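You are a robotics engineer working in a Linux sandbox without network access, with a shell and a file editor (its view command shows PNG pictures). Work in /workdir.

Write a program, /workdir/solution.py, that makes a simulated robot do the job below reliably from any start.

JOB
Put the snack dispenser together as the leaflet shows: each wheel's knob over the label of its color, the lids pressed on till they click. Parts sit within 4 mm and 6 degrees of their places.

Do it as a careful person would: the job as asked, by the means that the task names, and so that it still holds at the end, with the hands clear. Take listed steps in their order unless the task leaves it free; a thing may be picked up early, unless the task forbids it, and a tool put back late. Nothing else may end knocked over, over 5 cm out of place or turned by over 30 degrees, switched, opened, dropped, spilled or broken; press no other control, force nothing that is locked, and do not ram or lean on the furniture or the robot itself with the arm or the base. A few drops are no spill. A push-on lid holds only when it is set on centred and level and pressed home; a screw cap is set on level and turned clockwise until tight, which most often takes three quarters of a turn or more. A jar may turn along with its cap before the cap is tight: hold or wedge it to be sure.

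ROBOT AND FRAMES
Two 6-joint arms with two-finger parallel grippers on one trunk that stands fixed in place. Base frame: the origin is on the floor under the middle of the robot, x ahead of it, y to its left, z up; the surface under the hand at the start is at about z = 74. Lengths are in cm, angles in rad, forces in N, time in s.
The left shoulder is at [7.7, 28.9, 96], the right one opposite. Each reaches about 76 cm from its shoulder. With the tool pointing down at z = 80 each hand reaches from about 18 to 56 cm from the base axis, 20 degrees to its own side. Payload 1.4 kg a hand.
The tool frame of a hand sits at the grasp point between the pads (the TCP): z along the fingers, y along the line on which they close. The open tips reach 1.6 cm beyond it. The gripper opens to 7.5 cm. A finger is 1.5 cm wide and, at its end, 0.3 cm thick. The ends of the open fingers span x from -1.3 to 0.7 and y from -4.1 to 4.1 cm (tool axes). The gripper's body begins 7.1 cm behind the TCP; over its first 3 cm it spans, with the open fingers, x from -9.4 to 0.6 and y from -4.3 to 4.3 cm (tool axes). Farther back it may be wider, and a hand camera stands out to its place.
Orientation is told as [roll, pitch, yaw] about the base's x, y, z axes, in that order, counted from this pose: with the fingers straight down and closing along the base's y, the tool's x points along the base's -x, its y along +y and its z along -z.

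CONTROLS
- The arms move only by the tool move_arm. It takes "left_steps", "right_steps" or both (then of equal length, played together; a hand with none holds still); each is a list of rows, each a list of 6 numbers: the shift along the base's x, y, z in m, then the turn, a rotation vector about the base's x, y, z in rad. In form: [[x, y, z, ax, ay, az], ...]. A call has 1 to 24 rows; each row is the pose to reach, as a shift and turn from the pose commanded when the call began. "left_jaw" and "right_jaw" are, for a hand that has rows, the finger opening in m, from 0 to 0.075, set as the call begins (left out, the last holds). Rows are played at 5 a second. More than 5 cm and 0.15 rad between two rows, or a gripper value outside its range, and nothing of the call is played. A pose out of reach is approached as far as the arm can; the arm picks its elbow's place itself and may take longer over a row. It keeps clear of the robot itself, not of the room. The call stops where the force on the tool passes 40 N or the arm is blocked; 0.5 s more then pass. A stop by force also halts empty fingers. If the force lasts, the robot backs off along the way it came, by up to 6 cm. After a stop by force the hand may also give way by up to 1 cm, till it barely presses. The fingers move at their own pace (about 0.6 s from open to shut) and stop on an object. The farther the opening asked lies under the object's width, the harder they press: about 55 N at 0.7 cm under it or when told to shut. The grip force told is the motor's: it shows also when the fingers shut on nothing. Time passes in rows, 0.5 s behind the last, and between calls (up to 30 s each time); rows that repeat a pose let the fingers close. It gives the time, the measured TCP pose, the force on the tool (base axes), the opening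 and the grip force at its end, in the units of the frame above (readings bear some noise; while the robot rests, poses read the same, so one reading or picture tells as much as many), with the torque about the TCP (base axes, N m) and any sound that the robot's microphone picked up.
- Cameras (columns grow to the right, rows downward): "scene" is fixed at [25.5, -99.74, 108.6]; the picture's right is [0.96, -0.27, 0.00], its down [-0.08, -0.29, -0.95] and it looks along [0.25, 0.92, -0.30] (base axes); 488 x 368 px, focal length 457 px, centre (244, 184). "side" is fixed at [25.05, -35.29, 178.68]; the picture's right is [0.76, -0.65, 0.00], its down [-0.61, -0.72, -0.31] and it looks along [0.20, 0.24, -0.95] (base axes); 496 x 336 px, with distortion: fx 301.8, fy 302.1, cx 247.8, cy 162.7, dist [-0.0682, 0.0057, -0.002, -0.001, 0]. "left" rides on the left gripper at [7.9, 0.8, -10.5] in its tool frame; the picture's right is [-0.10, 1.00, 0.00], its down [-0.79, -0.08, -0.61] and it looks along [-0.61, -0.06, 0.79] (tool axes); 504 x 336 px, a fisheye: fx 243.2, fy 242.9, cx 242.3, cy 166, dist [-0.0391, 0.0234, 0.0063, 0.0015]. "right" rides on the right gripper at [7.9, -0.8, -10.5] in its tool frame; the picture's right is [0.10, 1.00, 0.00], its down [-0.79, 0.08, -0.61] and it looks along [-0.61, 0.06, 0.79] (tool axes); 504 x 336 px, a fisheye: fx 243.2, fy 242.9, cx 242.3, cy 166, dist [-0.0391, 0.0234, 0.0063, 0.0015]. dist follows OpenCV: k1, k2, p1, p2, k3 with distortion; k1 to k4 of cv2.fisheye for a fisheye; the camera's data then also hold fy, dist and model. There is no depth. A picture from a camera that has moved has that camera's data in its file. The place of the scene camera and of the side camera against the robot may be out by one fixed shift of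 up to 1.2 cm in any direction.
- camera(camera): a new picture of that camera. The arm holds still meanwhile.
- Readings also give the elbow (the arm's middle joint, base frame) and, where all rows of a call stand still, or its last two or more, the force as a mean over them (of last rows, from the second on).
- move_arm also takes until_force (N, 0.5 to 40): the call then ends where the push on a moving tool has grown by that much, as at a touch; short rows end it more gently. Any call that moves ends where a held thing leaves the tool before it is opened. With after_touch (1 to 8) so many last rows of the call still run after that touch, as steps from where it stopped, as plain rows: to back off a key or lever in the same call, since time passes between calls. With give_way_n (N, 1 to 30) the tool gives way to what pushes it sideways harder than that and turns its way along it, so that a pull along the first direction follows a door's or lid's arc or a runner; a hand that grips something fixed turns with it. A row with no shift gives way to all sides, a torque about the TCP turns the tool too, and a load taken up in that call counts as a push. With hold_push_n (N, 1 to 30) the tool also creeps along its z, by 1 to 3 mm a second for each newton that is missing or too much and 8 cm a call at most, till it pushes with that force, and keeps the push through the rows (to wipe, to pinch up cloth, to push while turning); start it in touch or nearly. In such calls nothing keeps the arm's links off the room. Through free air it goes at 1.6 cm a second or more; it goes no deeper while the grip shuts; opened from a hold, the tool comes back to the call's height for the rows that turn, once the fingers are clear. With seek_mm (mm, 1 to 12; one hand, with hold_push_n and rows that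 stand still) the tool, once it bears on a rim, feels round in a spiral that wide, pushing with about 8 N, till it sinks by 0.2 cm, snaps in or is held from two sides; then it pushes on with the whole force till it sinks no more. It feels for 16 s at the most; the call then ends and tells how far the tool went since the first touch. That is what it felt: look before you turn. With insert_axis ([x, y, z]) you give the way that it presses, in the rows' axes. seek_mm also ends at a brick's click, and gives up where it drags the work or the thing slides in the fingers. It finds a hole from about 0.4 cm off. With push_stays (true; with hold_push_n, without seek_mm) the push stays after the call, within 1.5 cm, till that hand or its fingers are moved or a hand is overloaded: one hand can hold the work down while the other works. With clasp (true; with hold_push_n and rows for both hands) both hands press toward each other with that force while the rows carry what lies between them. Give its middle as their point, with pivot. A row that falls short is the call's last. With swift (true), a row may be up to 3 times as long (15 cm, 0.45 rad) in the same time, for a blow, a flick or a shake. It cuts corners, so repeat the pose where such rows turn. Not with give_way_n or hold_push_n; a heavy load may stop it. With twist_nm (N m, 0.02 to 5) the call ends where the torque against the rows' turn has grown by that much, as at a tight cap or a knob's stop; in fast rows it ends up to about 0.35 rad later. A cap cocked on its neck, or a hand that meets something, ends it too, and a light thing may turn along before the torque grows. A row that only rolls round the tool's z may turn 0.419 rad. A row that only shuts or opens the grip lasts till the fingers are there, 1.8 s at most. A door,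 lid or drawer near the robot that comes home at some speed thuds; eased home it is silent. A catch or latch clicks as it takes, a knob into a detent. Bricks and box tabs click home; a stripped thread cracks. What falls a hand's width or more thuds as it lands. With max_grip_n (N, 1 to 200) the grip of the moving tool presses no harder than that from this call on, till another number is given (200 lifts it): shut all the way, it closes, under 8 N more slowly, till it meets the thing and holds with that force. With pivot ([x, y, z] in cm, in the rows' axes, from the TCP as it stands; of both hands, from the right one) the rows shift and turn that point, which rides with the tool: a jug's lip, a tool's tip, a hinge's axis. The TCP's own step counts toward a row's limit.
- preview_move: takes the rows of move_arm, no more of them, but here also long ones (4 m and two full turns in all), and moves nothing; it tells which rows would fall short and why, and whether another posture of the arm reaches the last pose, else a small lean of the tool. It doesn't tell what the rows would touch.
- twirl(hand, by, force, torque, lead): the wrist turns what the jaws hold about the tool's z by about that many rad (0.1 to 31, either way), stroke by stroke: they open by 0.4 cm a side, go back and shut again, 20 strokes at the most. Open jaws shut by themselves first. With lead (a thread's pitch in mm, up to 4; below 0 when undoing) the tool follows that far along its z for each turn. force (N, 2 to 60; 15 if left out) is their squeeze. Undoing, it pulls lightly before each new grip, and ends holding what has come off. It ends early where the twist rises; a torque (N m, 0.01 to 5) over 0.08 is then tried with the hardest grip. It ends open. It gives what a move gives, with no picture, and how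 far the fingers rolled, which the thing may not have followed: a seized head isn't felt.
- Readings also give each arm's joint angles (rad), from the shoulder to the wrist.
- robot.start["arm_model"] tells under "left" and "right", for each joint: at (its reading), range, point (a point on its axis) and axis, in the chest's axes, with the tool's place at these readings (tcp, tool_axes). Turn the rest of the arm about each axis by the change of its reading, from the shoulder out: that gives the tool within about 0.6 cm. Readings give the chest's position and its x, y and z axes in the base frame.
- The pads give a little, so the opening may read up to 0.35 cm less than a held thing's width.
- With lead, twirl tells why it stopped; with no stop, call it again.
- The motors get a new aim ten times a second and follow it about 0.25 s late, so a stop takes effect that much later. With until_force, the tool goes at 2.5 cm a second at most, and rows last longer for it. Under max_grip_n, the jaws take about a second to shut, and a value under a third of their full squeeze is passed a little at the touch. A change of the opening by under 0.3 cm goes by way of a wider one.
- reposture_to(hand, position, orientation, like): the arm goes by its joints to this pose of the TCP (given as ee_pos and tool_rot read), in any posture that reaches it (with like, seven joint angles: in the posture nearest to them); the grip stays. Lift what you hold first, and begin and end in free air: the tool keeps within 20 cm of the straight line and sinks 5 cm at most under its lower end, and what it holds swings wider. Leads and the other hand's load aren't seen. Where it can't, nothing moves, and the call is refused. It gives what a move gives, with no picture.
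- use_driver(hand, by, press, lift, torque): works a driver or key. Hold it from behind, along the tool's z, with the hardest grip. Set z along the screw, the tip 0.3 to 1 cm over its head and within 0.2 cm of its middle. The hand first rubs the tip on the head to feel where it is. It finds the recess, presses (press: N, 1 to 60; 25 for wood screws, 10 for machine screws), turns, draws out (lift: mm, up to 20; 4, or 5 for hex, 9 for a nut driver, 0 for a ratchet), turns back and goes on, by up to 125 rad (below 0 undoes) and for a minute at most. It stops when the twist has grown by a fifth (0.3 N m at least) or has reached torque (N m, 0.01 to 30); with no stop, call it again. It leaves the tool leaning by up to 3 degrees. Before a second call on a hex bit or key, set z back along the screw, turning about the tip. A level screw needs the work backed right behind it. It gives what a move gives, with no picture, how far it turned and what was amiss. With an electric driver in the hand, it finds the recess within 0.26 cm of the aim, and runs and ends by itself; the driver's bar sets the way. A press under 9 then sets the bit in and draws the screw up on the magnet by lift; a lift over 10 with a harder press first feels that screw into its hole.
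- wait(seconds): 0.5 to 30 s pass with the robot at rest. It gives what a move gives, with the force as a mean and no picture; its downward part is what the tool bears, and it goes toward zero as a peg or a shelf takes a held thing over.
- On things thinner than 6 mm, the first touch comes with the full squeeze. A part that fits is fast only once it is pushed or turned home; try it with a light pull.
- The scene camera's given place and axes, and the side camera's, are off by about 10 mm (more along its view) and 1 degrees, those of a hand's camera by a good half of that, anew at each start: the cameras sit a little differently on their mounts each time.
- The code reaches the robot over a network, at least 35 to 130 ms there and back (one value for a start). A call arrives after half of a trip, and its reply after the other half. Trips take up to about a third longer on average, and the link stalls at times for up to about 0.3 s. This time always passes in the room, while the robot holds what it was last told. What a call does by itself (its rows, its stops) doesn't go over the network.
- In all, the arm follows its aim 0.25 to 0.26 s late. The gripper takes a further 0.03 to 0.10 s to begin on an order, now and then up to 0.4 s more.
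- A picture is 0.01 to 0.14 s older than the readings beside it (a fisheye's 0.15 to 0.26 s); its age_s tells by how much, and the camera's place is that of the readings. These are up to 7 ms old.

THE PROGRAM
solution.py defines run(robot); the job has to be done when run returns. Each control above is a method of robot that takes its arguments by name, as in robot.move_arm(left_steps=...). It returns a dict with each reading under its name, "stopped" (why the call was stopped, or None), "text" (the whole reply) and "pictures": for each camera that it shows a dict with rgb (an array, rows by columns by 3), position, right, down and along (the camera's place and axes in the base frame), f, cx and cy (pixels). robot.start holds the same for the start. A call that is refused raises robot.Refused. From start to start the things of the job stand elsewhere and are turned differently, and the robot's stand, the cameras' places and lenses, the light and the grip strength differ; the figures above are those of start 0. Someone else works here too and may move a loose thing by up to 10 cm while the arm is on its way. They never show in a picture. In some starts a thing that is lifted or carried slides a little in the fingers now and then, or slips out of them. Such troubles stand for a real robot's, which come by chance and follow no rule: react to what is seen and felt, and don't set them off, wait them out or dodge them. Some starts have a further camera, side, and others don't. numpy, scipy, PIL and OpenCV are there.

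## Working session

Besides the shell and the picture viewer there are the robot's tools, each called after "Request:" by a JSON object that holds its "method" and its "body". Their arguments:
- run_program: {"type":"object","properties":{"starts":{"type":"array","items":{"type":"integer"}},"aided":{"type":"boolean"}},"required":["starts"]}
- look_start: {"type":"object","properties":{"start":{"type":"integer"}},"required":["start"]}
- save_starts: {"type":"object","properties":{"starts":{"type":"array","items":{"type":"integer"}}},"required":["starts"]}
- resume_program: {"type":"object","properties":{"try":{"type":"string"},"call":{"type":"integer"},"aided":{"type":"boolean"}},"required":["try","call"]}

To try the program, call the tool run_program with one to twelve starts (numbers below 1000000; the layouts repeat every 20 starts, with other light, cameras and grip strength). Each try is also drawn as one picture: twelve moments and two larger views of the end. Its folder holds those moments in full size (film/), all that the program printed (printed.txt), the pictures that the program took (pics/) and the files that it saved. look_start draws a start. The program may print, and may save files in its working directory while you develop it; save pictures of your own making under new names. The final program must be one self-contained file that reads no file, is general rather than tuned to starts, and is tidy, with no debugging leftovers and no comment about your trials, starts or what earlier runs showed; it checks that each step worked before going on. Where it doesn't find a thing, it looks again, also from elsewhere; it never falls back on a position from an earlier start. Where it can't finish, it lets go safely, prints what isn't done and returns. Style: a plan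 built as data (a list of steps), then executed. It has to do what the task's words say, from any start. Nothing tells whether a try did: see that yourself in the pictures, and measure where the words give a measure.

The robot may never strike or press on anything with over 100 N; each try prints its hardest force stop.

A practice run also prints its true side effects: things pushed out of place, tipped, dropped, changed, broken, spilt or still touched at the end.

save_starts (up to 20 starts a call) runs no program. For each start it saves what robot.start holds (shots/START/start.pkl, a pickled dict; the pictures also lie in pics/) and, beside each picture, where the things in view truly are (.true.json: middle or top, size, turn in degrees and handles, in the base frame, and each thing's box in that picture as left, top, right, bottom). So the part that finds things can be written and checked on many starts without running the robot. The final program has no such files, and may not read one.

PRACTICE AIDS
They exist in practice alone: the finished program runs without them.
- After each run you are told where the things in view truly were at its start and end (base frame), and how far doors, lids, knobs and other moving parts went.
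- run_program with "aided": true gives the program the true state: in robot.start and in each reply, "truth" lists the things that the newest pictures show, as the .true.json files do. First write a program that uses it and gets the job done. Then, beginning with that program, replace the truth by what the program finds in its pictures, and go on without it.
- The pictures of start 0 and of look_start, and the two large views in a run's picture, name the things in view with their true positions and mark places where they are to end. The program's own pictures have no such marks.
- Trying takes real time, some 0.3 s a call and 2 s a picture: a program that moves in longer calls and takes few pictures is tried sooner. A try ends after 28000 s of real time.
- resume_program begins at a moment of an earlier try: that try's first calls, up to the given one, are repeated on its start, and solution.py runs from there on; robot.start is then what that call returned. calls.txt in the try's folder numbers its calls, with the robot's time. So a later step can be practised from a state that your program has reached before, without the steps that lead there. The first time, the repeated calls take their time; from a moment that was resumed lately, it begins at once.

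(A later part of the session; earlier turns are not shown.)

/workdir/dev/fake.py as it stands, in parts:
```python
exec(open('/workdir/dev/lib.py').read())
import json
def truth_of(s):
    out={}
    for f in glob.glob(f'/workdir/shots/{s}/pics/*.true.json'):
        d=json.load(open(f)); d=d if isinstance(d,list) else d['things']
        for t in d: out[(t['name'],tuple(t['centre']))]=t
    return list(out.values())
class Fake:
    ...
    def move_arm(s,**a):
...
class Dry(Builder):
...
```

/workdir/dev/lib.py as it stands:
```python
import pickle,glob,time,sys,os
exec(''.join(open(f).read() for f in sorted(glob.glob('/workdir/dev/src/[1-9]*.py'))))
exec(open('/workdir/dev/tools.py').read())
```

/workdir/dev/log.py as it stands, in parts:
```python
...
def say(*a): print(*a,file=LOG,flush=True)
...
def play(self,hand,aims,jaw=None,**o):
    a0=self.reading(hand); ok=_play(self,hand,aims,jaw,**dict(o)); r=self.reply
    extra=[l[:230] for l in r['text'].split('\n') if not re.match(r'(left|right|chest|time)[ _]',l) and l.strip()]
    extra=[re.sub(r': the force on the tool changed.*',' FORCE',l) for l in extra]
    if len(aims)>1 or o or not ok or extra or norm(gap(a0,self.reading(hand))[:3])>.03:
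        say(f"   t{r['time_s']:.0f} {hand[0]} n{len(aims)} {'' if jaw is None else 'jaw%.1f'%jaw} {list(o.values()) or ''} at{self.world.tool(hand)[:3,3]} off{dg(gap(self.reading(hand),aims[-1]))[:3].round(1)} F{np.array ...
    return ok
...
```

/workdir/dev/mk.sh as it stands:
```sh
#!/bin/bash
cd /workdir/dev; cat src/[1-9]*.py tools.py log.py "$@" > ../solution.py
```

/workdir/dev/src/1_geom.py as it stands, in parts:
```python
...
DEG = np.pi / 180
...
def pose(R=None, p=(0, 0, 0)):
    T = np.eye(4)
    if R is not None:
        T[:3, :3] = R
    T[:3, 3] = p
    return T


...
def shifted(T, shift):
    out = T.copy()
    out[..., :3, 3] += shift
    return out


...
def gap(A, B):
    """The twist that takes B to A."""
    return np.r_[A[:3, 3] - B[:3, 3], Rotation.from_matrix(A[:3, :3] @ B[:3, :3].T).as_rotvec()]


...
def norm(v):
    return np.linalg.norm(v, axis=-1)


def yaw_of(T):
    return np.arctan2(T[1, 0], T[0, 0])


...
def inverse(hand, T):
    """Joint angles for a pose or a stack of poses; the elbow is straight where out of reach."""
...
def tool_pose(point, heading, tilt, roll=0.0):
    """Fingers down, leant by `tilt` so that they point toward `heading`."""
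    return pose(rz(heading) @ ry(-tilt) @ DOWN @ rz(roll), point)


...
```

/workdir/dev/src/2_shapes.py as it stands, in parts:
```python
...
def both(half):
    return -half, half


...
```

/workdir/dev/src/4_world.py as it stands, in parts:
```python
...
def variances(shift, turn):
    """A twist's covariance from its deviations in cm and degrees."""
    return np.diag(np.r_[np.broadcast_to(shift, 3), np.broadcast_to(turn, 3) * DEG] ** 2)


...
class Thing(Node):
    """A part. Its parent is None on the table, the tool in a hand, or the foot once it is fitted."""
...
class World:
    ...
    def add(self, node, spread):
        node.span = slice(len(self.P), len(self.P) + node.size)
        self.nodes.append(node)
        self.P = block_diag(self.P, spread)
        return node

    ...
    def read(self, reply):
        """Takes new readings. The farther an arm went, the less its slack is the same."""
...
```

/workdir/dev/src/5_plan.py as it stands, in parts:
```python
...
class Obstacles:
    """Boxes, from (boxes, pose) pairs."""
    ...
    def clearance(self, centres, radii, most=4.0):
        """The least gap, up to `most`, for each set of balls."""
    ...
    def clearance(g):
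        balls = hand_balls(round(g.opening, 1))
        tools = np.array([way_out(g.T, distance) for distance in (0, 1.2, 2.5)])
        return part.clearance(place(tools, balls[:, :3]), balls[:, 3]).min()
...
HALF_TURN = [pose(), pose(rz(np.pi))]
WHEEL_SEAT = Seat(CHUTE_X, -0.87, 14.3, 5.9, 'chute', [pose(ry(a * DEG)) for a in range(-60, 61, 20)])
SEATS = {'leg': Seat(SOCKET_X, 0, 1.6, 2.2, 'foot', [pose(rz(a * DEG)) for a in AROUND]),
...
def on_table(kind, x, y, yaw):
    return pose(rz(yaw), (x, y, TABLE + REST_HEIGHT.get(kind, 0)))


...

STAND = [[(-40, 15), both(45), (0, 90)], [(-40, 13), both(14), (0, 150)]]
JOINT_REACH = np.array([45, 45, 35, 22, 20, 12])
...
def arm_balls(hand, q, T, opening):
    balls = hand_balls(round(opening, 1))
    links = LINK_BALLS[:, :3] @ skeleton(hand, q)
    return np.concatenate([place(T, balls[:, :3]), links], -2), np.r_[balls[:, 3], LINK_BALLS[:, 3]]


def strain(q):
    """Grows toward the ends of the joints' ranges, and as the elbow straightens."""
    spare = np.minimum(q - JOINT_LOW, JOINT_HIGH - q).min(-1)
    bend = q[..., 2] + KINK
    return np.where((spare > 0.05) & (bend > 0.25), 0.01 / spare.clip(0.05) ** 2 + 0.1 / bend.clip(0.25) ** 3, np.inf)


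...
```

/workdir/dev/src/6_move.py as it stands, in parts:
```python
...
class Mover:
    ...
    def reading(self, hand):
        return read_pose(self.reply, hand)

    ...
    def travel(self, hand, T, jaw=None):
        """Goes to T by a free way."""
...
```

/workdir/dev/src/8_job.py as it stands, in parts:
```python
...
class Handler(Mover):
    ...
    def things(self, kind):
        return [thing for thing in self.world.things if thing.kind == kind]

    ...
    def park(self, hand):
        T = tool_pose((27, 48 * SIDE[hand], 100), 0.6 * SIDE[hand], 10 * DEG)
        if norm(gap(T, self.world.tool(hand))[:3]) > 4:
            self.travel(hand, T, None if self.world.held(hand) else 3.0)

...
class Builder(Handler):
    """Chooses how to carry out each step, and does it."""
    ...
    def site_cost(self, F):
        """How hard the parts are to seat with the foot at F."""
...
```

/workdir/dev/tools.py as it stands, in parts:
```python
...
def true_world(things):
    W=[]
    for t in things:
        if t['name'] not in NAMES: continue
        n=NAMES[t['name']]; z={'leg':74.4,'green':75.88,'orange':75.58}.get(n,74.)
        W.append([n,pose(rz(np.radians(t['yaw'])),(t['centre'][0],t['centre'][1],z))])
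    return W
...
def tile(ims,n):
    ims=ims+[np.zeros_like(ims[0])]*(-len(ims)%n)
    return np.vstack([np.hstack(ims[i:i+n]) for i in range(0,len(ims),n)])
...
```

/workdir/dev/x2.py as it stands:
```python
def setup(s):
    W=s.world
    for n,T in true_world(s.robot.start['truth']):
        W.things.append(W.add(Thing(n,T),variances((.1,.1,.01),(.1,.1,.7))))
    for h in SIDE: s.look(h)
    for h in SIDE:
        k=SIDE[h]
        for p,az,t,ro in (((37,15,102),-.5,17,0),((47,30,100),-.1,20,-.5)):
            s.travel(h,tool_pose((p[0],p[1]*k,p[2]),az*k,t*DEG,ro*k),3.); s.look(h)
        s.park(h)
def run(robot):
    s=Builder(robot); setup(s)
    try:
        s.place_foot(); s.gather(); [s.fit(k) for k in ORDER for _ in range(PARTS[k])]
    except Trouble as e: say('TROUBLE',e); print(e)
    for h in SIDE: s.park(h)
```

View /workdir/v/a.png

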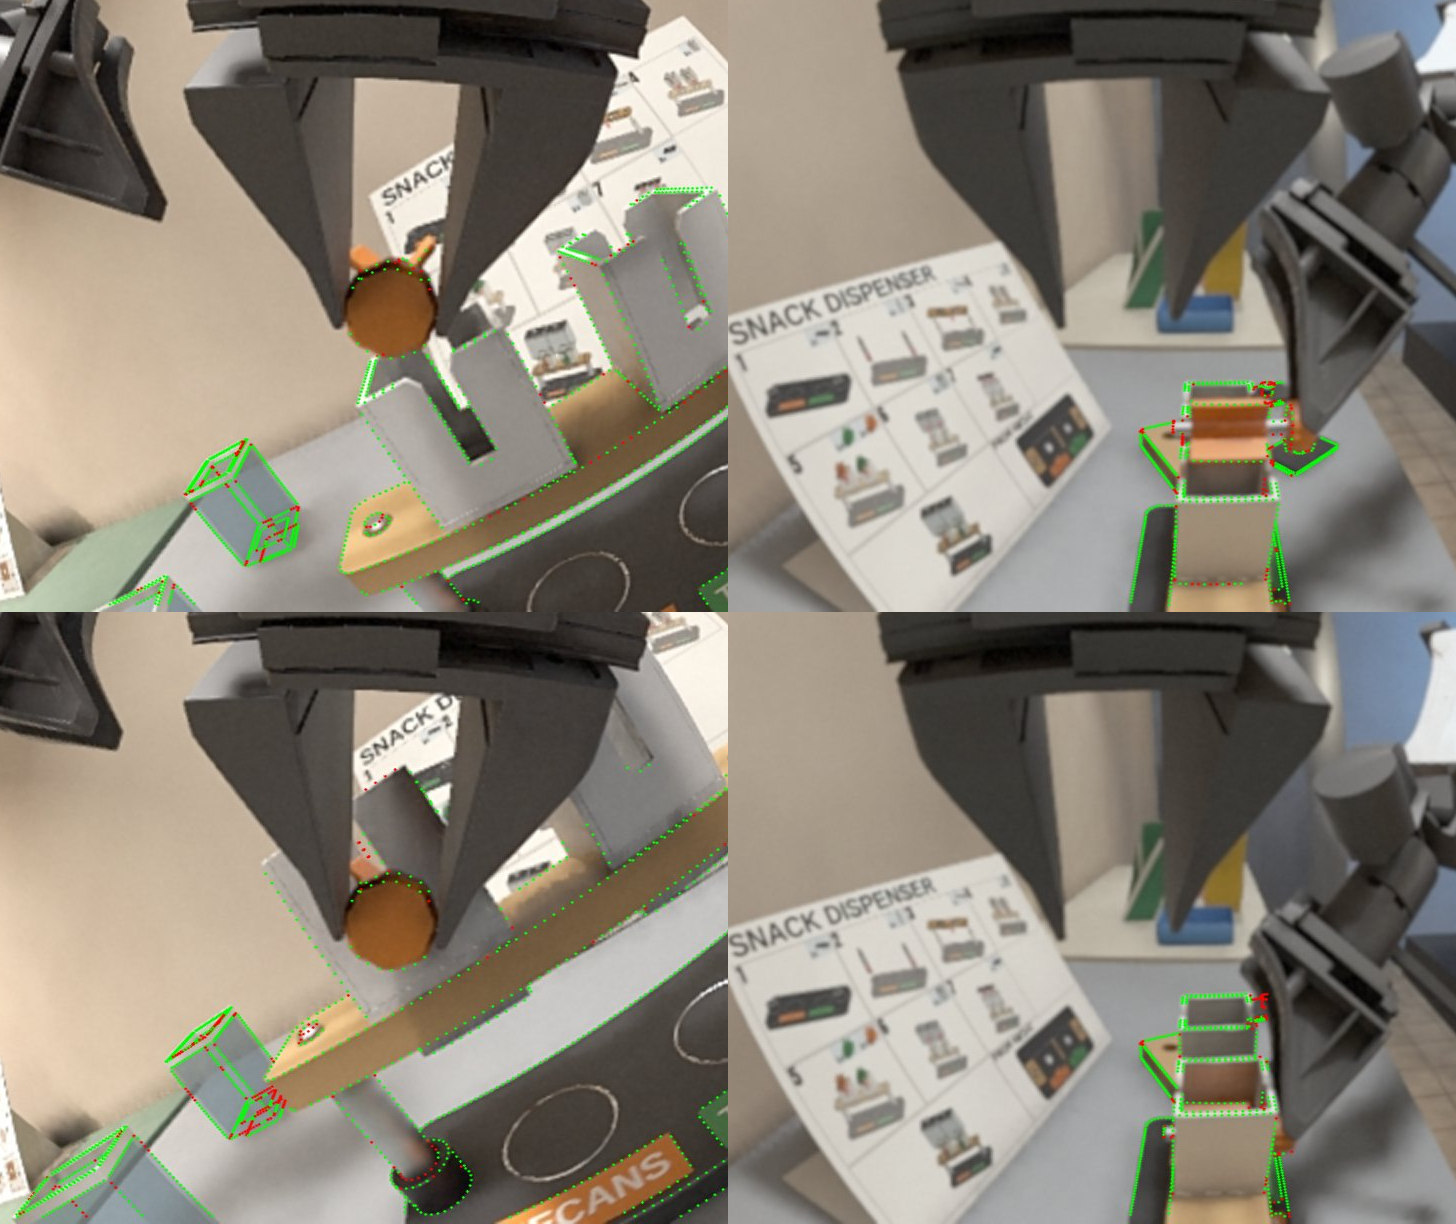

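```bash
cd /workdir; sed -n '276,284p' runs/009_start5/calls.txt; cat > solution.py <<'E'
import numpy as np
def run(robot):
    r=robot.move_arm(right_steps=[[0,0,0.004,0,0,0]]*4,right_jaw=0.037)
    r=robot.move_arm(right_steps=[[-0.005*k,0,0.005*k,0,0,0] for k in range(1,9)])
    r=robot.camera(camera='right')
    for t in r['truth']:
        if 'wheel' in t['name'] or 'foot' in t['name'] or 'chute' in t['name']: print(t)
E
```

```text
276 345.5 s move_arm
277 346.4 s move_arm
278 347.2 s move_arm
279 352.6 s move_arm
280 354.0 s move_arm
281 354.9 s move_arm
282 355.0 s camera
283 356.1 s move_arm
284 356.2 s camera
```

Request:
{"method": "resume_program", "body": {"try": "009_start5", "call": 282, "aided": true}}

```text
start 5: the program ran to its end; ended at 359 s after 3 calls; force stops 0; side effects: none; picture: runs/010_start5/film.png
truly, at the start (base frame, cm): dispenser foot middle [46.0, -1.0, 75.9], turned -87.0 degrees; bridge board middle [32.3, -5.9, 74.8], turned -93.0 degrees; steel leg middle [48.9, -20.6, 79.6], turned -61.0 degrees; chute middle [55.7, 25.6, 78.4], turned 147.0 degrees; orange paddle wheel middle [61.6, 15.1, 75.6], turned 139.0 degrees; clear canister middle [43.8, 29.7, 79.6], turned 112.0 degrees; steel leg middle [52.3, -26.7, 79.6], turned -61.0 degrees; chute middle [34.6, 38.8, 78.4], turned -166.0 degrees; green paddle wheel middle [31.5, 13.4, 75.9], turned 126.0 degrees; clear canister middle [66.9, 32.5, 79.6], turned 11.0 degrees; canister lid middle [35.6, -26.1, 75.3], turned 43.0 degrees; canister lid middle [38.6, -42.7, 75.3], turned 23.0 degrees; packing block middle [50.6, -23.7, 75.3], turned -61.0 degrees
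truly, at the end (base frame, cm): dispenser foot middle [46.0, -1.0, 75.9], turned -87.0 degrees; bridge board middle [46.1, -1.0, 84.9], turned -87.0 degrees; steel leg middle [45.5, 9.8, 80.8], turned -28.0 degrees; chute middle [45.8, 3.7, 87.7], turned 94.0 degrees; orange paddle wheel middle [45.2, 3.7, 88.5], turned -86.0 degrees; clear canister middle [43.8, 29.7, 79.6], turned 112.0 degrees; steel leg middle [46.6, -11.8, 80.8], turned -41.0 degrees; chute middle [46.3, -5.7, 87.7], turned 93.0 degrees; green paddle wheel middle [31.5, 13.4, 75.9], turned 126.0 degrees; clear canister middle [66.9, 32.5, 79.6], turned 11.0 degrees; canister lid middle [35.6, -26.1, 75.3], turned 43.0 degrees; canister lid middle [38.6, -42.7, 75.3], turned 23.0 degrees; packing block middle [50.5, -23.7, 75.3], turned -61.0 degrees; leaflet middle [73.8, -12.9, 87.3], turned -99.0 degrees
{'name': 'dispenser foot', 'centre': [46.0, -1.0, 75.9], 'size': [26.0, 13.0, 3.8], 'yaw': -87.0, 'tilt': 0, 'foot_top_z': [74.0, 77.8]}
{'name': 'chute', 'centre': [45.8, 3.7, 87.7], 'size': [5.6, 5.2, 8.8], 'yaw': 94.0, 'tilt': 0, 'foot_top_z': [83.3, 92.1]}
{'name': 'orange paddle wheel', 'centre': [45.2, 3.7, 88.5], 'size': [3.2, 7.5, 3.2], 'yaw': -86.0, 'tilt': 34, 'foot_top_z': [86.3, 90.7]}
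{'name': 'chute', 'centre': [46.3, -5.7, 87.7], 'size': [5.6, 5.2, 8.8], 'yaw': 93.0, 'tilt': 0, 'foot_top_z': [83.3, 92.1]}
{'name': 'green paddle wheel', 'centre': [31.5, 13.4, 75.9], 'size': [4.2, 7.5, 3.8], 'yaw': 126.0, 'tilt': 0, 'foot_top_z': [74.0, 77.8]}
```

```bash
cd /workdir; grep -n " 3[5-7]\.[0-9] s" runs/009_start2/calls.txt; cat > solution.py <<'E'
import numpy as np
def run(robot):
    def show(tag,r):
        c=robot.camera(camera='scene'); t=[t for t in c['truth'] if 'foot' in t['name']][0]
        print(tag,'foot',t['centre'][:2],t['yaw'],'tool',np.round(r['right_ee_pos'][:2],1),round(np.degrees(r['right_tool_rot'][2]),1),'F',r['right_contact_force'],'M',r['right_moment'][2],r['right_width'],r['right_finger_force'])
        return t
    r=robot.move_arm(right_steps=[[0]*6]); t=show('0',r)
    def turn(a,deg,n):
        nonlocal t,r
        for k in range(n):
            y=np.radians(t['yaw']); ax=np.array([np.cos(y),np.sin(y),0]); piv=-ax*(10.8+a)
            r=robot.move_arm(right_steps=[[0,0,0,0,0,np.radians(deg)*(j+1)/4] for j in range(4)],pivot=piv.tolist()); t=show(f'a{a}',r)
    turn(0,10,3); turn(0,-10,3); turn(8,10,2); turn(8,-10,2); turn(-10.8,10,2); turn(-10.8,-10,2)
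E
```

```text
32:32 36.0 s move_arm
33:33 37.0 s move_arm
```

Request:
{"method": "resume_program", "body": {"try": "009_start2", "call": 32, "aided": true}}

```text
start 2: the program ran to its end; ended at 57 s after 30 calls; force stops 0; side effects: sd foot is still touched; picture: runs/011_start2/film.png
truly, at the start (base frame, cm): dispenser foot middle [52.8, -9.5, 75.9], turned -150.0 degrees; bridge board middle [29.1, -10.8, 74.8], turned -95.0 degrees; steel leg middle [46.5, -29.6, 79.6], turned -72.0 degrees; chute middle [44.4, 23.6, 78.4], turned 159.0 degrees; orange paddle wheel middle [36.4, 13.3, 75.6], turned -87.0 degrees; clear canister middle [60.3, 9.3, 79.6], turned 145.0 degrees; steel leg middle [48.7, -36.2, 79.6], turned -72.0 degrees; chute middle [71.0, 21.3, 78.4], turned 0.0 degrees; green paddle wheel middle [28.0, 13.9, 75.9], turned 15.0 degrees; clear canister middle [57.4, 32.2, 79.6], turned -104.0 degrees; canister lid middle [29.4, -30.1, 75.3], turned -11.0 degrees; canister lid middle [36.2, -54.6, 75.3], turned 105.0 degrees; packing block middle [47.6, -32.9, 75.3], turned -72.0 degrees
truly, at the end (base frame, cm): dispenser foot middle [53.3, -9.0, 75.9], turned -158.0 degrees; bridge board middle [29.1, -10.8, 74.8], turned -95.0 degrees; steel leg middle [46.5, -29.6, 79.6], turned -72.0 degrees; chute middle [44.4, 23.6, 78.4], turned 159.0 degrees; orange paddle wheel middle [36.4, 13.3, 75.6], turned -87.0 degrees; clear canister middle [60.3, 9.3, 79.6], turned 145.0 degrees; steel leg middle [48.7, -36.2, 79.6], turned -72.0 degrees; chute middle [71.0, 21.3, 78.4], turned 0.0 degrees; green paddle wheel middle [28.0, 13.9, 75.9], turned 15.0 degrees; clear canister middle [57.4, 32.2, 79.6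], turned -104.0 degrees; canister lid middle [29.4, -30.1, 75.3], turned -11.0 degrees; canister lid middle [36.2, -54.6, 75.3], turned 105.0 degrees; packing block middle [47.6, -32.9, 75.3], turned -72.0 degrees; leaflet middle [80.7, -14.9, 87.3], turned -94.0 degrees; candy chimney middle [32.5, 81.5, 76.0], turned -90.0 degrees
0 foot [52.7, -9.5] -150.0 tool [ 43.3 -14.3] -61.4 F [-1.9, -1.4, -0.1] M -0.04 3.17 57.0
a0 foot [53.2, -10.0] -146.0 tool [ 44.2 -15.6] -54.5 F [-5.9, 0.0, 0.1] M -0.59 3.17 56.6
a0 foot [53.4, -10.3] -144.0 tool [ 44.8 -16.6] -43.4 F [-4.0, 3.7, 0.8] M -0.42 3.12 57.0
a0 foot [54.0, -11.2] -137.0 tool [ 46.2 -18.4] -33.4 F [-5.3, -0.8, -4.0] M -0.29 3.07 56.5
a0 foot [53.6, -10.7] -141.0 tool [ 45.3 -17.1] -37.7 F [0.6, -2.0, 0.1] M 0.6 3.1 57.2
a0 foot [53.2, -9.7] -147.0 tool [ 44.1 -15.3] -45.6 F [4.6, 0.7, 1.0] M 1.0 3.1 56.8
a0 foot [52.7, -8.9] -154.0 tool [ 43.  -13.4] -55.1 F [-1.8, -0.4, 0.2] M 1.07 3.12 57.6
a8 foot [53.5, -10.5] -149.0 tool [ 44.5 -16.1] -49.2 F [-0.9, 3.7, -0.2] M 0.29 3.12 57.4
a8 foot [54.5, -12.1] -141.0 tool [ 46.3 -18.9] -40.7 F [-10.7, -0.7, 0.6] M 0.02 3.12 56.7
a8 foot [54.2, -11.1] -148.0 tool [ 45.1 -16.6] -47.0 F [0.9, -1.3, 0.9] M 0.66 3.12 56.9
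a8 foot [53.6, -9.6] -157.0 tool [ 43.7 -13.6] -57.3 F [-5.2, -1.7, 1.0] M 0.64 3.12 56.6
a-10.8 foot [53.6, -9.6] -157.0 tool [ 43.8 -13.7] -53.5 F [3.5, 4.3, -1.1] M -0.37 3.07 57.3
a-10.8 foot [53.6, -9.6] -154.0 tool [ 43.9 -13.8] -47.6 F [4.0, 0.1, 2.2] M -1.01 3.1 57.2
a-10.8 foot [53.5, -9.4] -155.0 tool [ 43.8 -13.7] -50.1 F [-6.5, -3.9, -0.4] M 0.2 3.1 57.4
a-10.8 foot [53.3, -9.0] -158.0 tool [ 43.4 -13. ] -55.9 F [-5.9, -1.0, -0.5] M 0.92 3.07 57.1
```

```bash
cd /workdir; sed -i "s/WHEEL_SEAT = Seat(CHUTE_X, -0.87, 14.3, 5.9/WHEEL_SEAT = Seat(CHUTE_X, -0.87, 14.5, 5.7/" dev/src/5_plan.py; cat > dev/t7.py <<'E'
__name__='x'; exec(open('/workdir/dev/fake.py').read())
R=Fake(5); s=Dry(R); W=s.world
for n,T in true_world(truth_of(5)):
    if n=='block': T=shifted(T,[0,-20,0])
    W.things.append(W.add(Thing(n,T),variances((.1,.1,.01),(.1,.1,.7))))
print('yaw      ',' '.join(f'{a:4d}' for a in range(-180,180,15)))
for x in map(int,sys.argv[1:]):
  for y in (-9,-4,0,4):
    print(f'{x:3d} {y:3d}  ',' '.join(f'{min(99,s.site_cost(on_table("foot",x,y,a*DEG))):4.0f}' for a in range(-180,180,15)),flush=True)
E
export OMP_NUM_THREADS=1 OPENBLAS_NUM_THREADS=1; (python3 dev/t7.py 34 38 42 > /tmp/a.txt & python3 dev/t7.py 46 50 54 > /tmp/b.txt; wait); cat /tmp/a.txt; tail -n +2 /tmp/b.txt; python3 - <<'E'
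__name__='x'; exec(open('/workdir/dev/fake.py').read())
print([(k,)+tuple(int(v) for v in (T[0,3],T[1,3],yaw_of(T)/DEG)) for k in range(20) for n,T in true_world(truth_of(k)) if n=='foot'])
E
```

```text
yaw       -180 -165 -150 -135 -120 -105  -90  -75  -60  -45  -30  -15    0   15   30   45   60   75   90  105  120  135  150  165
 34  -9     14   16   16   16   16   17   16   99   21   27   21   20   20   21   21   21   19   11   11   11   15   21   15   14
 34  -4     13   13   15   14   13   14   99   13   17   18   23   19   19   19   21   19   16    9    9    9   10   12   17   13
 34   0     11   13   13   13   13   14   99   14   16   16   16   17   17   19   19   18   15    9    9    9    9   10   10   11
 34   4     11   12   15   14   14   15   99   12   13   17   17   16   17   18   20   19   16   11    9    9   10   11   10   10
 38  -9     14   14   16   16   15   14   14   14   18   25   24   20   20   19   21   21   20   14   10   11   12   19   17   14
 38  -4     13   13   13   15   14   11   12   13   16   16   17   18   19   18   19   21   19   10    9    9   10   10   11   12
 38   0     11   12   12   12   13   11   10   10   12   15   15   15   17   18   18   18   18   11    9    8    9    9    9    9
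 38   4      9   11   12   13   13   12   10   11    9   11   15   14   14   16   16   18   18   12    9    9    9   10   10    9
 42  -9     14   14   14   16   16   14   14   13   17   18   25   21   20   20   20   21   21   17   11   10   10   11   19   15
 42  -4     13   13   13   13   14   12   11   10   12   16   16   16   19   19   18   18   19   17   10    9   10   10   10   11
 42   0     10   12   13   13   13   12   10   10    9   11   15   15   15   18   18   18   18   17    9    9    9   10    9    9
 42   4     10   11   14   15   15   13   11   10   10   12   11   14   14   15   19   21   21   18   10   10   10   12   10   10
 46  -9     15   14   15   16   17   15   15   14   14   17   19   24   21   20   20   21   22   20   15   11   11   11   13   18
 46  -4     13   14   14   14   14   14   11   11   12   14   16   17   19   19   19   19   19   20   14   10   11   10   10   11
 46   0     12   16   17   16   16   15   12   11   13   13   13   15   16   21   22   22   22   21   13   10   13   13   10   11
 46   4     13   13   15   16   16   16   13   13   14   14   15   15   16   17   20   22   22   23   14   13   14   14   15   13
 50  -9     18   17   17   16   17   18   15   15   16   16   18   24   23   22   22   22   22   25   99   99   15   12   12   18
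 50  -4     99   99   99   99   99   20   15   14   14   14   17   99   99   99   99   99   99   29   20   16   15   13   12   99
 50   0     99   99   99   22   18   17   15   18   16   19   99   99   99   99   99   27   24   99   19   18   17   19   99   99
 50   4     99   99   18   18   17   17   16   19   99   99   99   99   99   99   23   23   24   99   22   19   99   99   99   99
 54  -9     99   99   99   99   99   99   99   99   19   20   99   99   99   99   99   99   99   99   99   99   99   18   99   99
 54  -4     99   99   99   99   99   99   99   99   99   99   99   99   99   99   99   99   99   99   99   99   99   99   99   99
 54   0     99   99   99   99   99   99   30   99   99   99   99   99   99   99   99   99   99   99   42   99   99   99   99   99
 54   4     99   99   99   99   99   99   99   99   99   99   99   99   99   99   99   99   99   99   99   99   99   99   99   99
[(0, 55, -7, -115), (1, 52, -14, -86), (2, 52, -9, -150), (3, 53, 3, -98), (4, 49, 5, 180), (5, 46, -1, -87), (6, 58, -8, 155), (7, 53, -1, -177), (8, 55, 3, -165), (9, 52, 8, -91), (10, 49, 0, -164), (11, 50, -12, -1), (12, 47, -3, -85), (13, 52, -6, -5), (14, 45, -9, -34), (15, 44, -1, 83), (16, 53, -4, -7), (17, 46, -8, -80), (18, 54, 1, -91), (19, 53, 3, -89)]
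```

```bash
cd /workdir; dev/mk.sh x2.py; echo ok
```

```text
ok
```

Request:
{"method": "run_program", "body": {"starts": [5], "aided": true}}

```text
start 5: the program ran to its end; ended at 188 s after 152 calls; force stops 0; side effects: sd chute1 is still touched; picture: runs/012_start5/film.png
truly, at the start (base frame, cm): dispenser foot middle [46.0, -1.0, 75.9], turned -87.0 degrees; bridge board middle [32.3, -5.9, 74.8], turned -93.0 degrees; steel leg middle [48.9, -20.6, 79.6], turned -61.0 degrees; chute middle [55.7, 25.6, 78.4], turned 147.0 degrees; orange paddle wheel middle [61.6, 15.1, 75.6], turned 139.0 degrees; clear canister middle [43.8, 29.7, 79.6], turned 112.0 degrees; steel leg middle [52.3, -26.7, 79.6], turned -61.0 degrees; chute middle [34.6, 38.8, 78.4], turned -166.0 degrees; green paddle wheel middle [31.5, 13.4, 75.9], turned 126.0 degrees; clear canister middle [66.9, 32.5, 79.6], turned 11.0 degrees; canister lid middle [35.6, -26.1, 75.3], turned 43.0 degrees; canister lid middle [38.6, -42.7, 75.3], turned 23.0 degrees; packing block middle [50.6, -23.7, 75.3], turned -61.0 degrees
truly, at the end (base frame, cm): dispenser foot middle [46.0, -1.0, 75.9], turned -87.0 degrees; bridge board middle [46.1, -0.9, 84.9], turned -87.0 degrees; steel leg middle [45.5, 9.8, 80.8], turned -27.0 degrees; chute middle [55.7, 25.6, 78.4], turned 147.0 degrees; orange paddle wheel middle [61.6, 15.1, 75.6], turned 139.0 degrees; clear canister middle [43.8, 29.7, 79.6], turned 112.0 degrees; steel leg middle [46.6, -11.8, 80.9], turned -41.0 degrees; chute middle [25.9, 47.2, 97.7], turned -144.0 degrees; green paddle wheel middle [31.5, 13.4, 75.9], turned 126.0 degrees; clear canister middle [66.9, 32.5, 79.6], turned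 11.0 degrees; canister lid middle [35.6, -26.1, 75.3], turned 43.0 degrees; canister lid middle [38.6, -42.7, 75.3], turned 23.0 degrees; packing block middle [50.5, -23.7, 75.3], turned -61.0 degrees
the left arm was stopped on its way
```

```bash
cd /workdir/runs; tail -12 012_start5/log.txt | cut -c1-420; grep -n -A3 "^INSERT chute" 009_start5/log.txt | cut -c1-200 | head
```

```text
   t175 l n4  [20] at[34.54 38.85 81.25] off[-1.3 -0.3 -0.1] F[-2. -1.  0.] w6.81 
  LOOK 45 l grip foo66/34 can45/192 chu66/63 chu72/124[ 1.3 -0.6  0.  -0.  -0.   0.1] ora62/34
   t177 l n1   at[34.87 38.89 81.3 ] off[0.4 0.6 0.8] F[ 2.  2. -1.] w6.81 
   t178 l n1   at[34.77 38.89 81.25] off[0.3 1.4 0.9] F[ 2.  1. -1.] w6.81 
   t179 l n1   at[34.76 38.8  81.19] off[0.3 1.1 0.5] F[-0.  0.  2.] w6.81 
   t181 l n4 jaw0.0  at[34.77 38.81 81.2 ] off[0.4 1.2 0.7] F[-0. -0.  0.] w5.12 
   t182 l n6   at[34.63 38.7  84.59] off[-1.  -0.1 -0.6] F[ 0.  0. -3.] w5.12 
  LOOK 46 l lift foo64/40 can52/250 can32/25! chu55/69 ora57/35 chu71/122
INSERT chute left 1 [146s]
   t186 l n23   at[26.11 30.17 96.16] off[-195.9  354.9    8.1] F[ 1.  0. -3.] w5.12 
TROUBLE the left arm was stopped on its way
   t188 l n7   at[ 26.93  48.18 100.05] off[-0.8  1.9  0.5] F[-2. -2. -2.] w5.12 
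134:INSERT chute left 1 [264s]
135-   t190 l n23   at[46.43 -5.32 94.93] off[1.1 4.8 2.3] F[-5.  3. -2.] w5.12 
136-   t195 r n19 jaw3.0  at[ 45.86 -17.94  93.12] off[-1.2 -0.5 -0.9] F[-6.  2. -0.] w2.95 
137-  LOOK 47 l observe foo85/18 bri68/46 blo71/22 lid61/49 chu70/122
--
176:INSERT chute left -1 [344s]
177-   t243 l n14   at[46.02  3.9  94.65] off[-0.   2.9 -1.5] F[ 6. -4.  2.] w5.51 
178-   t246 r n12 jaw3.0  at[ 40.24 -11.44  98.95] off[ 1.4 -0.5 -1.6] F[3. 1. 1.] w2.95 
179-  LOOK 59 l observe foo71/92 bri77/186 blo83/39 lid69/16[ 2.9  2.   0.  -0.   0.  -0.5] can62/206 can67/165 chu76/187 ora62/41 leg60/13! chu72/189
```

```bash
cd /workdir/runs; tail -4 012_start5/calls.txt | cut -c1-600; cat 012_start5/printed.txt; ls 012_start5/film; cd ../dev; python3 - <<'E'
s=open('log.py').read()
s=s.replace("""    if len(aims)>1 or o""","""    if not ok: extra=[str(r['stopped'])[:300]]+extra
    if not ok and not o: say('STOP',r['text'],inverse(hand,np.array(aims)).round(2),np.array(aims)[:,:3,3].round(1))
    if len(aims)>1 or o""")
s=s.replace("[:3].round(1)} F","[:3].round(1)}{'' if norm(gap(self.reading(hand),aims[-1])[3:])<.03 else ' R%.0f'%(norm(gap(self.reading(hand),aims[-1])[3:])/DEG)} F")
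open('log.py','w').write(s)
E
./mk.sh x2.py
```

```text
149 183.2 s move_arm
150 183.4 s camera
151 185.5 s move_arm
152 187.5 s move_arm
the left arm was stopped on its way
00_0s.png
01_16s.png
02_31s.png
03_48s.png
04_59s.png
05_74s.png
06_85s.png
07_106s.png
08_120s.png
09_143s.png
10_160s.png
11_188s.png
```

View /workdir/runs/012_start5/film.png

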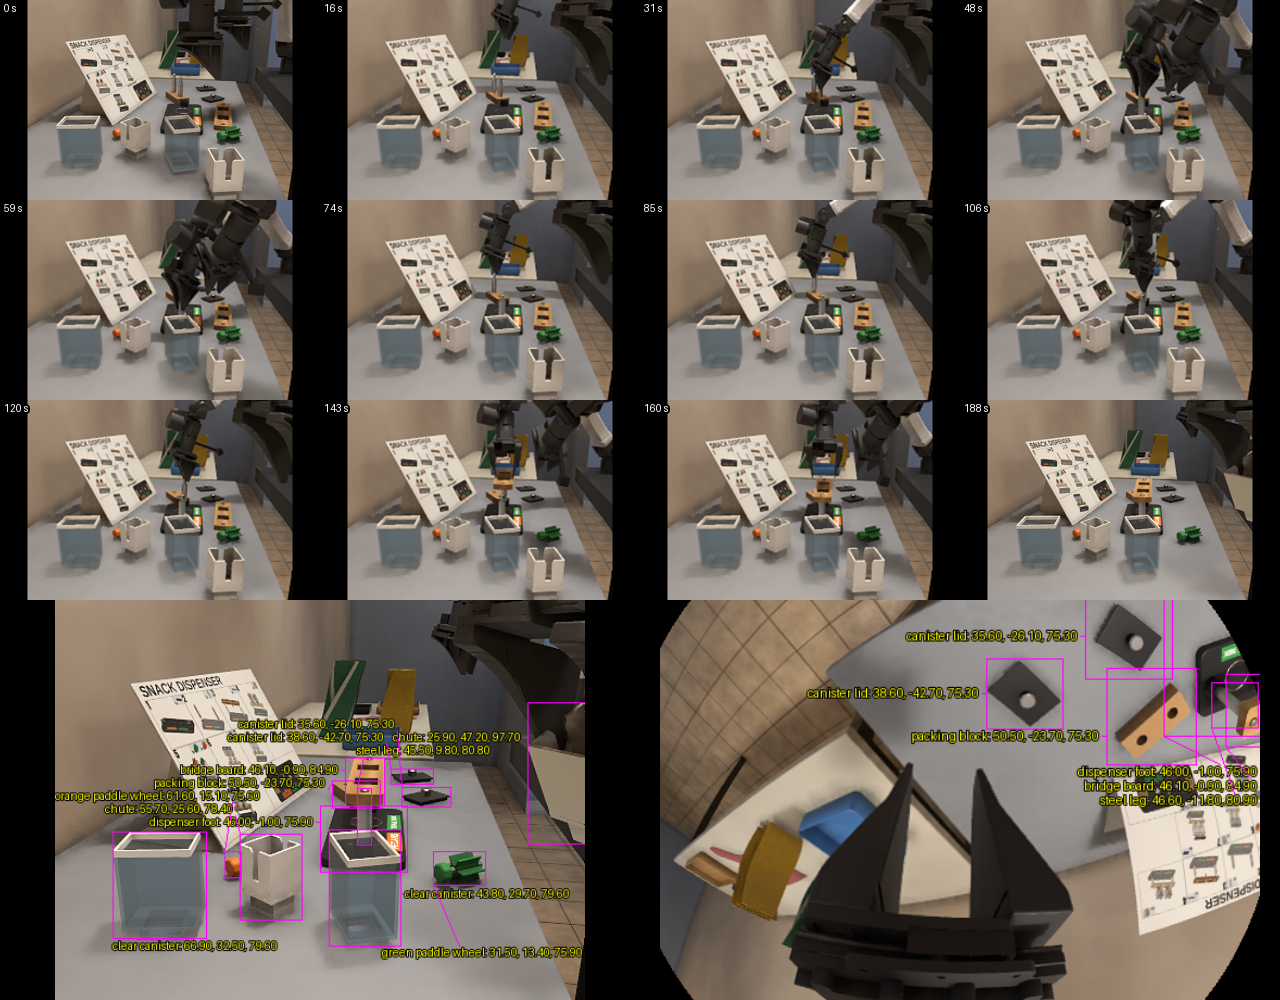

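```bash
cd /workdir/dev; cat > x3.py <<'E'
def run(robot):
    s=Builder(robot)
    s.park('right'); s.travel('left',tool_pose((38,30,103),0,15*DEG),3.)
    rng=np.random.default_rng(1); out=[]
    while len(out)<1300:
        p=rng.uniform([12,-25,77],[45,58,112]); T=tool_pose(p,np.arctan2(p[1]-30,p[0]-6)+rng.uniform(-1.3,1.3),rng.uniform(-30,75)*DEG,rng.uniform(-1.6,1.6))
        q=inverse('left',T)
        if not np.isfinite(strain(q)): continue
        try: r=robot.preview_move(left_steps=[(gap(T,s.aims['left'])*[.01,.01,.01,1,1,1]).tolist()])
        except robot.Refused as e: r={'text':'REF '+str(e)}
        out.append((T,q,r['text'],{k:v for k,v in r.items() if k not in('text','pictures','truth')}))
    pickle.dump(out,open('prev.pkl','wb'))
E
./mk.sh x3.py
```

```text
(no output)
```

Request:
{"method": "run_program", "body": {"starts": [5], "aided": true}}

```text
start 5: the program ran to its end; ended at 161 s after 1302 calls; force stops 0; side effects: none; picture: runs/013_start5/film.png
truly, at the start (base frame, cm): dispenser foot middle [46.0, -1.0, 75.9], turned -87.0 degrees; bridge board middle [32.3, -5.9, 74.8], turned -93.0 degrees; steel leg middle [48.9, -20.6, 79.6], turned -61.0 degrees; chute middle [55.7, 25.6, 78.4], turned 147.0 degrees; orange paddle wheel middle [61.6, 15.1, 75.6], turned 139.0 degrees; clear canister middle [43.8, 29.7, 79.6], turned 112.0 degrees; steel leg middle [52.3, -26.7, 79.6], turned -61.0 degrees; chute middle [34.6, 38.8, 78.4], turned -166.0 degrees; green paddle wheel middle [31.5, 13.4, 75.9], turned 126.0 degrees; clear canister middle [66.9, 32.5, 79.6], turned 11.0 degrees; canister lid middle [35.6, -26.1, 75.3], turned 43.0 degrees; canister lid middle [38.6, -42.7, 75.3], turned 23.0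 degrees; packing block middle [50.6, -23.7, 75.3], turned -61.0 degrees
truly, at the end (base frame, cm): dispenser foot middle [46.0, -1.0, 75.9], turned -87.0 degrees; bridge board middle [32.3, -5.9, 74.8], turned -93.0 degrees; steel leg middle [48.9, -20.6, 79.6], turned -61.0 degrees; chute middle [55.7, 25.6, 78.4], turned 147.0 degrees; orange paddle wheel middle [61.6, 15.1, 75.6], turned 139.0 degrees; clear canister middle [43.8, 29.7, 79.6], turned 112.0 degrees; steel leg middle [52.3, -26.7, 79.6], turned -61.0 degrees; chute middle [34.6, 38.8, 78.4], turned -166.0 degrees; green paddle wheel middle [31.5, 13.4, 75.9], turned 126.0 degrees; clear canister middle [66.9, 32.5, 79.6], turned 11.0 degrees; canister lid middle [35.6, -26.1, 75.3], turned 43.0 degrees; canister lid middle [38.6, -42.7, 75.3], turned 23.0 degrees; packing block middle [50.6, -23.7, 75.3], turned -61.0 degrees
```

```bash
cd /workdir; python3 - <<'E'
exec(open('/workdir/dev/lib.py').read())
import re,collections
D=pickle.load(open(glob.glob('/workdir/runs/013*/prev.pkl')[0],'rb'))
c=collections.Counter(re.sub(r'-?\d+\.?\d*','#',d[2])[:420] for d in D)
for k,v in c.most_common(12): print(v,k)
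print(D[0][3].keys())
E
```

```text
1134 every row is in reach
80 left hand would fall short: row # (row #: the arm would meet the robot's body; short by # cm and # rad; no clear posture reaches the last pose from here; it does with the tool turned by [#, #, #] rad about the base axes)
79 left hand would fall short: row # (row #: the arm would meet the robot's body; short by # cm and # rad; no clear posture reaches the last pose from here)
3 left hand would fall short: row # (row #: the arm would meet the other arm; short by # cm and # rad; no clear posture reaches the last pose from here; it does with the tool turned by [#, #, #] rad about the base axes)
2 left hand would fall short: row # (row #: joint # at its end (# is at the shoulder); short by # cm and # rad; no clear posture reaches the last pose from here; it does with the tool turned by [#, #, #] rad about the base axes)
1 left hand would fall short: row # (row #: joint # at its end (# is at the shoulder); short by # cm and # rad; no clear posture reaches the last pose from here)
1 left hand would fall short: row # (row #: the arm would meet the robot's body; short by # cm and # rad; another posture of the arm reaches the last pose)
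dict_keys(['stopped', 'every row is in reach'])
```

```bash
cd /workdir; cat > dev/t8.py <<'E'
exec(open('/workdir/dev/lib.py').read())
import re
D=pickle.load(open(glob.glob('/workdir/runs/013*/prev.pkl')[0],'rb'))
D=[d for d in D if 'other arm' not in d[2] and 'joint' not in d[2]]
T=np.array([d[0] for d in D]); q=np.array([d[1] for d in D]); bad=np.array(['body' in d[2] for d in D])
C,R=arm_balls('left',q,T,3.)
cl=Obstacles([(STAND,pose())]).clearance(C,R,10)
for a,b in zip([-99,-2,0,.4,1,2,3,5,8],[-2,0,.4,1,2,3,5,8,11]):
    k=(cl>=a)&(cl<b); print(a,b,k.sum(),bad[k].sum())
# picture: hand balls of good poses (free space)
im=np.full((2*420,900,3),255,np.uint8)
def px(x,v,row,col): return (int((x+5)*8+col*450),int(row*420+v))
g=C[~bad][:,:-6].reshape(-1,3); r=np.tile(R[:-6],(~bad).sum())
for z0 in range(76,124,6):
    row=[]
    for y0 in range(-24,60,6):
        k=(g[:,2]>=z0)&(g[:,2]<z0+6)&(g[:,1]>=y0)&(g[:,1]<y0+6)
        row.append(f'{(g[k,0]-r[k]).min():4.0f}' if k.any() else '   .')
    print(z0,' '.join(row))
print('  ',' '.join(f'{y:4d}' for y in range(-24,60,6)))
k=np.flatnonzero(bad&(cl>.4))
for i in k[:25]:
    j=np.argmin(C[i,:-6,0]-R[:-6]); print(T[i,:3,3].round(0),q[i].round(1),round(cl[i],1),'rear',C[i,j].round(0),R[j],re.findall(r'by ([\d.]+) cm',D[i][2]))
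E
python3 dev/t8.py
```

```text
-99 -2 282 99
-2 0 114 32
0 0.4 160 20
0.4 1 0 0
1 2 47 1
2 3 50 2
3 5 125 2
5 8 176 4
8 11 340 0
76   21   19   18   18   16   19   20   18   17   17   18   11   10    7
82   17   13   10   10   12   14   18   17   16   12   13    1    3   -1
88    9    3    3    6    4    7   10   10   12   11   10    3    3    4
94    1    0    2   -0    2    0    3    5   11   -2    6    1    1    1
100    5    0   -3   -3    3    3    2    2    6    8    1    2   -1   -3
106    6    2    4    2    4    2   -0    1    4    3    2   -1   -3   -4
112   10    4   -1   -1    0    2   -3   -3    2    5    7    1    6    2
118   16    3    7   10    1    3    3    3    3    5   10    6    5   11
    -24  -18  -12   -6    0    6   12   18   24   30   36   42   48   54
[ 21.  29. 101.] [-1.1 -1.1  0.9  1.2  1.  -0.6] 6 rear [ 7. 29. 99.] 2.6 ['3.8']
[18. 39. 92.] [-0.2 -0.7  1.1  1.   0.7 -0. ] 2 rear [ 7. 33. 98.] 2.6 ['6.0']
[21. 27. 95.] [-0.  -0.8  0.9  1.  -0.2 -0.1] 7 rear [  9.  28. 101.] 2.6 ['2.3']
[15. 34. 97.] [-0.1 -1.2  0.9  1.4  0.5 -0.7] 5 rear [  4.  25. 100.] 2.6 ['4.0']
[27. 32. 92.] [-0.3 -0.6  1.   0.6  0.5 -0.1] 2 rear [14. 29. 95.] 2.6 ['1.8']
[24. 39. 94.] [ 0.4 -0.8  1.   0.7  0.2 -0.4] 4 rear [15. 29. 97.] 2.6 ['1.3']
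[16. 28. 93.] [-0.7 -0.8  0.9  1.3  0.   1. ] 1 rear [ 10.  21. 101.] 1.6 ['0.9']
[18. 36. 94.] [ 0.  -0.7  0.9  1.2  0.5 -0.7] 3 rear [ 10.  26. 100.] 2.6 ['1.5']
[20. 36. 99.] [ 0.  -1.3  1.   1.   0.5 -0.4] 6 rear [ 8. 27. 99.] 2.6 ['4.1']
```

```bash
cd /workdir; python3 - <<'E'
s=open('dev/src/5_plan.py').read()
s=s.replace("STAND = [[(-40, 15), both(45), (0, 90)], [(-40, 13), both(14), (0, 150)]]","STAND = [[(-40, 15), both(45), (0, 90)], [(-40, 13), both(14), (0, 150)], [(-40, 14.5), both(38), (0, 104)]]")
open('dev/src/5_plan.py','w').write(s)
E
python3 dev/t8.py | sed -n '1,9p;19,40p'; python3 - <<'E'
exec(open('/workdir/dev/lib.py').read())
D=pickle.load(open(glob.glob('/workdir/runs/013*/prev.pkl')[0],'rb'))
T=np.array([d[0] for d in D]); q=np.array([d[1] for d in D]); bad=np.array(['body' in d[2] for d in D])
C,R=arm_balls('left',q,T,3.)
for b in STAND:
    cl=Obstacles([([b],pose())]).clearance(C,R,10); cl2=Obstacles([([b],pose())]).clearance(C[:,:-6],R[:-6],10); print(b,(cl[~bad]<.4).sum(),(cl[bad]<.4).sum(),(cl2[~bad]<.4).sum(),(cl2[bad]<.4).sum())
k=np.flatnonzero(~bad&(Obstacles([(STAND,pose())]).clearance(C,R,10)<-3))
for i in k[:12]: print(T[i,:3,3].round(0),q[i].round(1),D[i][2][:50])
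E
```

```text
-99 -2 356 138
-2 0 118 16
0 0.4 155 6
0.4 1 0 0
1 2 49 0
2 3 65 0
3 5 124 0
5 8 160 0
8 11 267 0
[(-40, 15), (-45, 45), (0, 90)] 106 148 105 147
[(-40, 13), (-14, 14), (0, 150)] 365 99 200 85
[(-40, 14.5), (-38, 38), (0, 104)] 314 155 280 152
[ 29. -15.  99.] [-1.3  0.8 -0.7  1.1  0.5  0.5] every row is in reach
[ 18. -18. 107.] [-1.6  0.5 -0.4  0.9  1.  -0.9] every row is in reach
[ 21. -24. 100.] [-1.4  0.5 -0.1  0.3  0.6 -1.1] every row is in reach
[16. -7. 97.] [-1.2 -0.2  0.7  0.1 -0.3  0.6] every row is in reach
[ 22. -17. 103.] [-1.2  0.3 -0.2  0.9  0.2 -1.8] every row is in reach
[18. 15. 90.] [-0.7 -0.7  1.1  0.8  0.  -1.6] every row is in reach
[19. 15. 91.] [-0.7 -0.2  0.7  1.1 -0.  -1.4] every row is in reach
[ 15.  -8. 112.] [-1.5 -0.3  0.4  0.6  0.7 -1.9] every row is in reach
[ 13. -11.  88.] [-1.5  0.6 -0.1  0.9  0.   1. ] every row is in reach
[17. 10. 96.] [-1.  -0.6  0.8  0.8 -0.1  0.2] every row is in reach
[26. 32. 89.] [ 0.2 -1.2  1.4  0.5  0.1 -1.3] every row is in reach
[ 23. -18. 100.] [-1.3  0.5 -0.3  0.9 -0.1  1.6] every row is in reach
```

```bash
cd /workdir; python3 - <<'E'
s=open('dev/src/5_plan.py').read()
s=s.replace("STAND = [[(-40, 15), both(45), (0, 90)], [(-40, 13), both(14), (0, 150)], [(-40, 14.5), both(38), (0, 104)]]","STAND = [[(-40, 15), both(45), (0, 90)], [(-40, 7), both(23), (0, 150)],\n         [(-40, 14.5), (23, 37), (0, 104)], [(-40, 14.5), (-37, -23), (0, 104)]]")
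open('dev/src/5_plan.py','w').write(s)
E
python3 dev/t8.py | sed -n '1,9p;19,40p'
```

```text
-99 -2 254 125
-2 0 176 23
0 0.4 210 12
0.4 1 0 0
1 2 122 0
2 3 101 0
3 5 124 0
5 8 125 0
8 11 182 0
```

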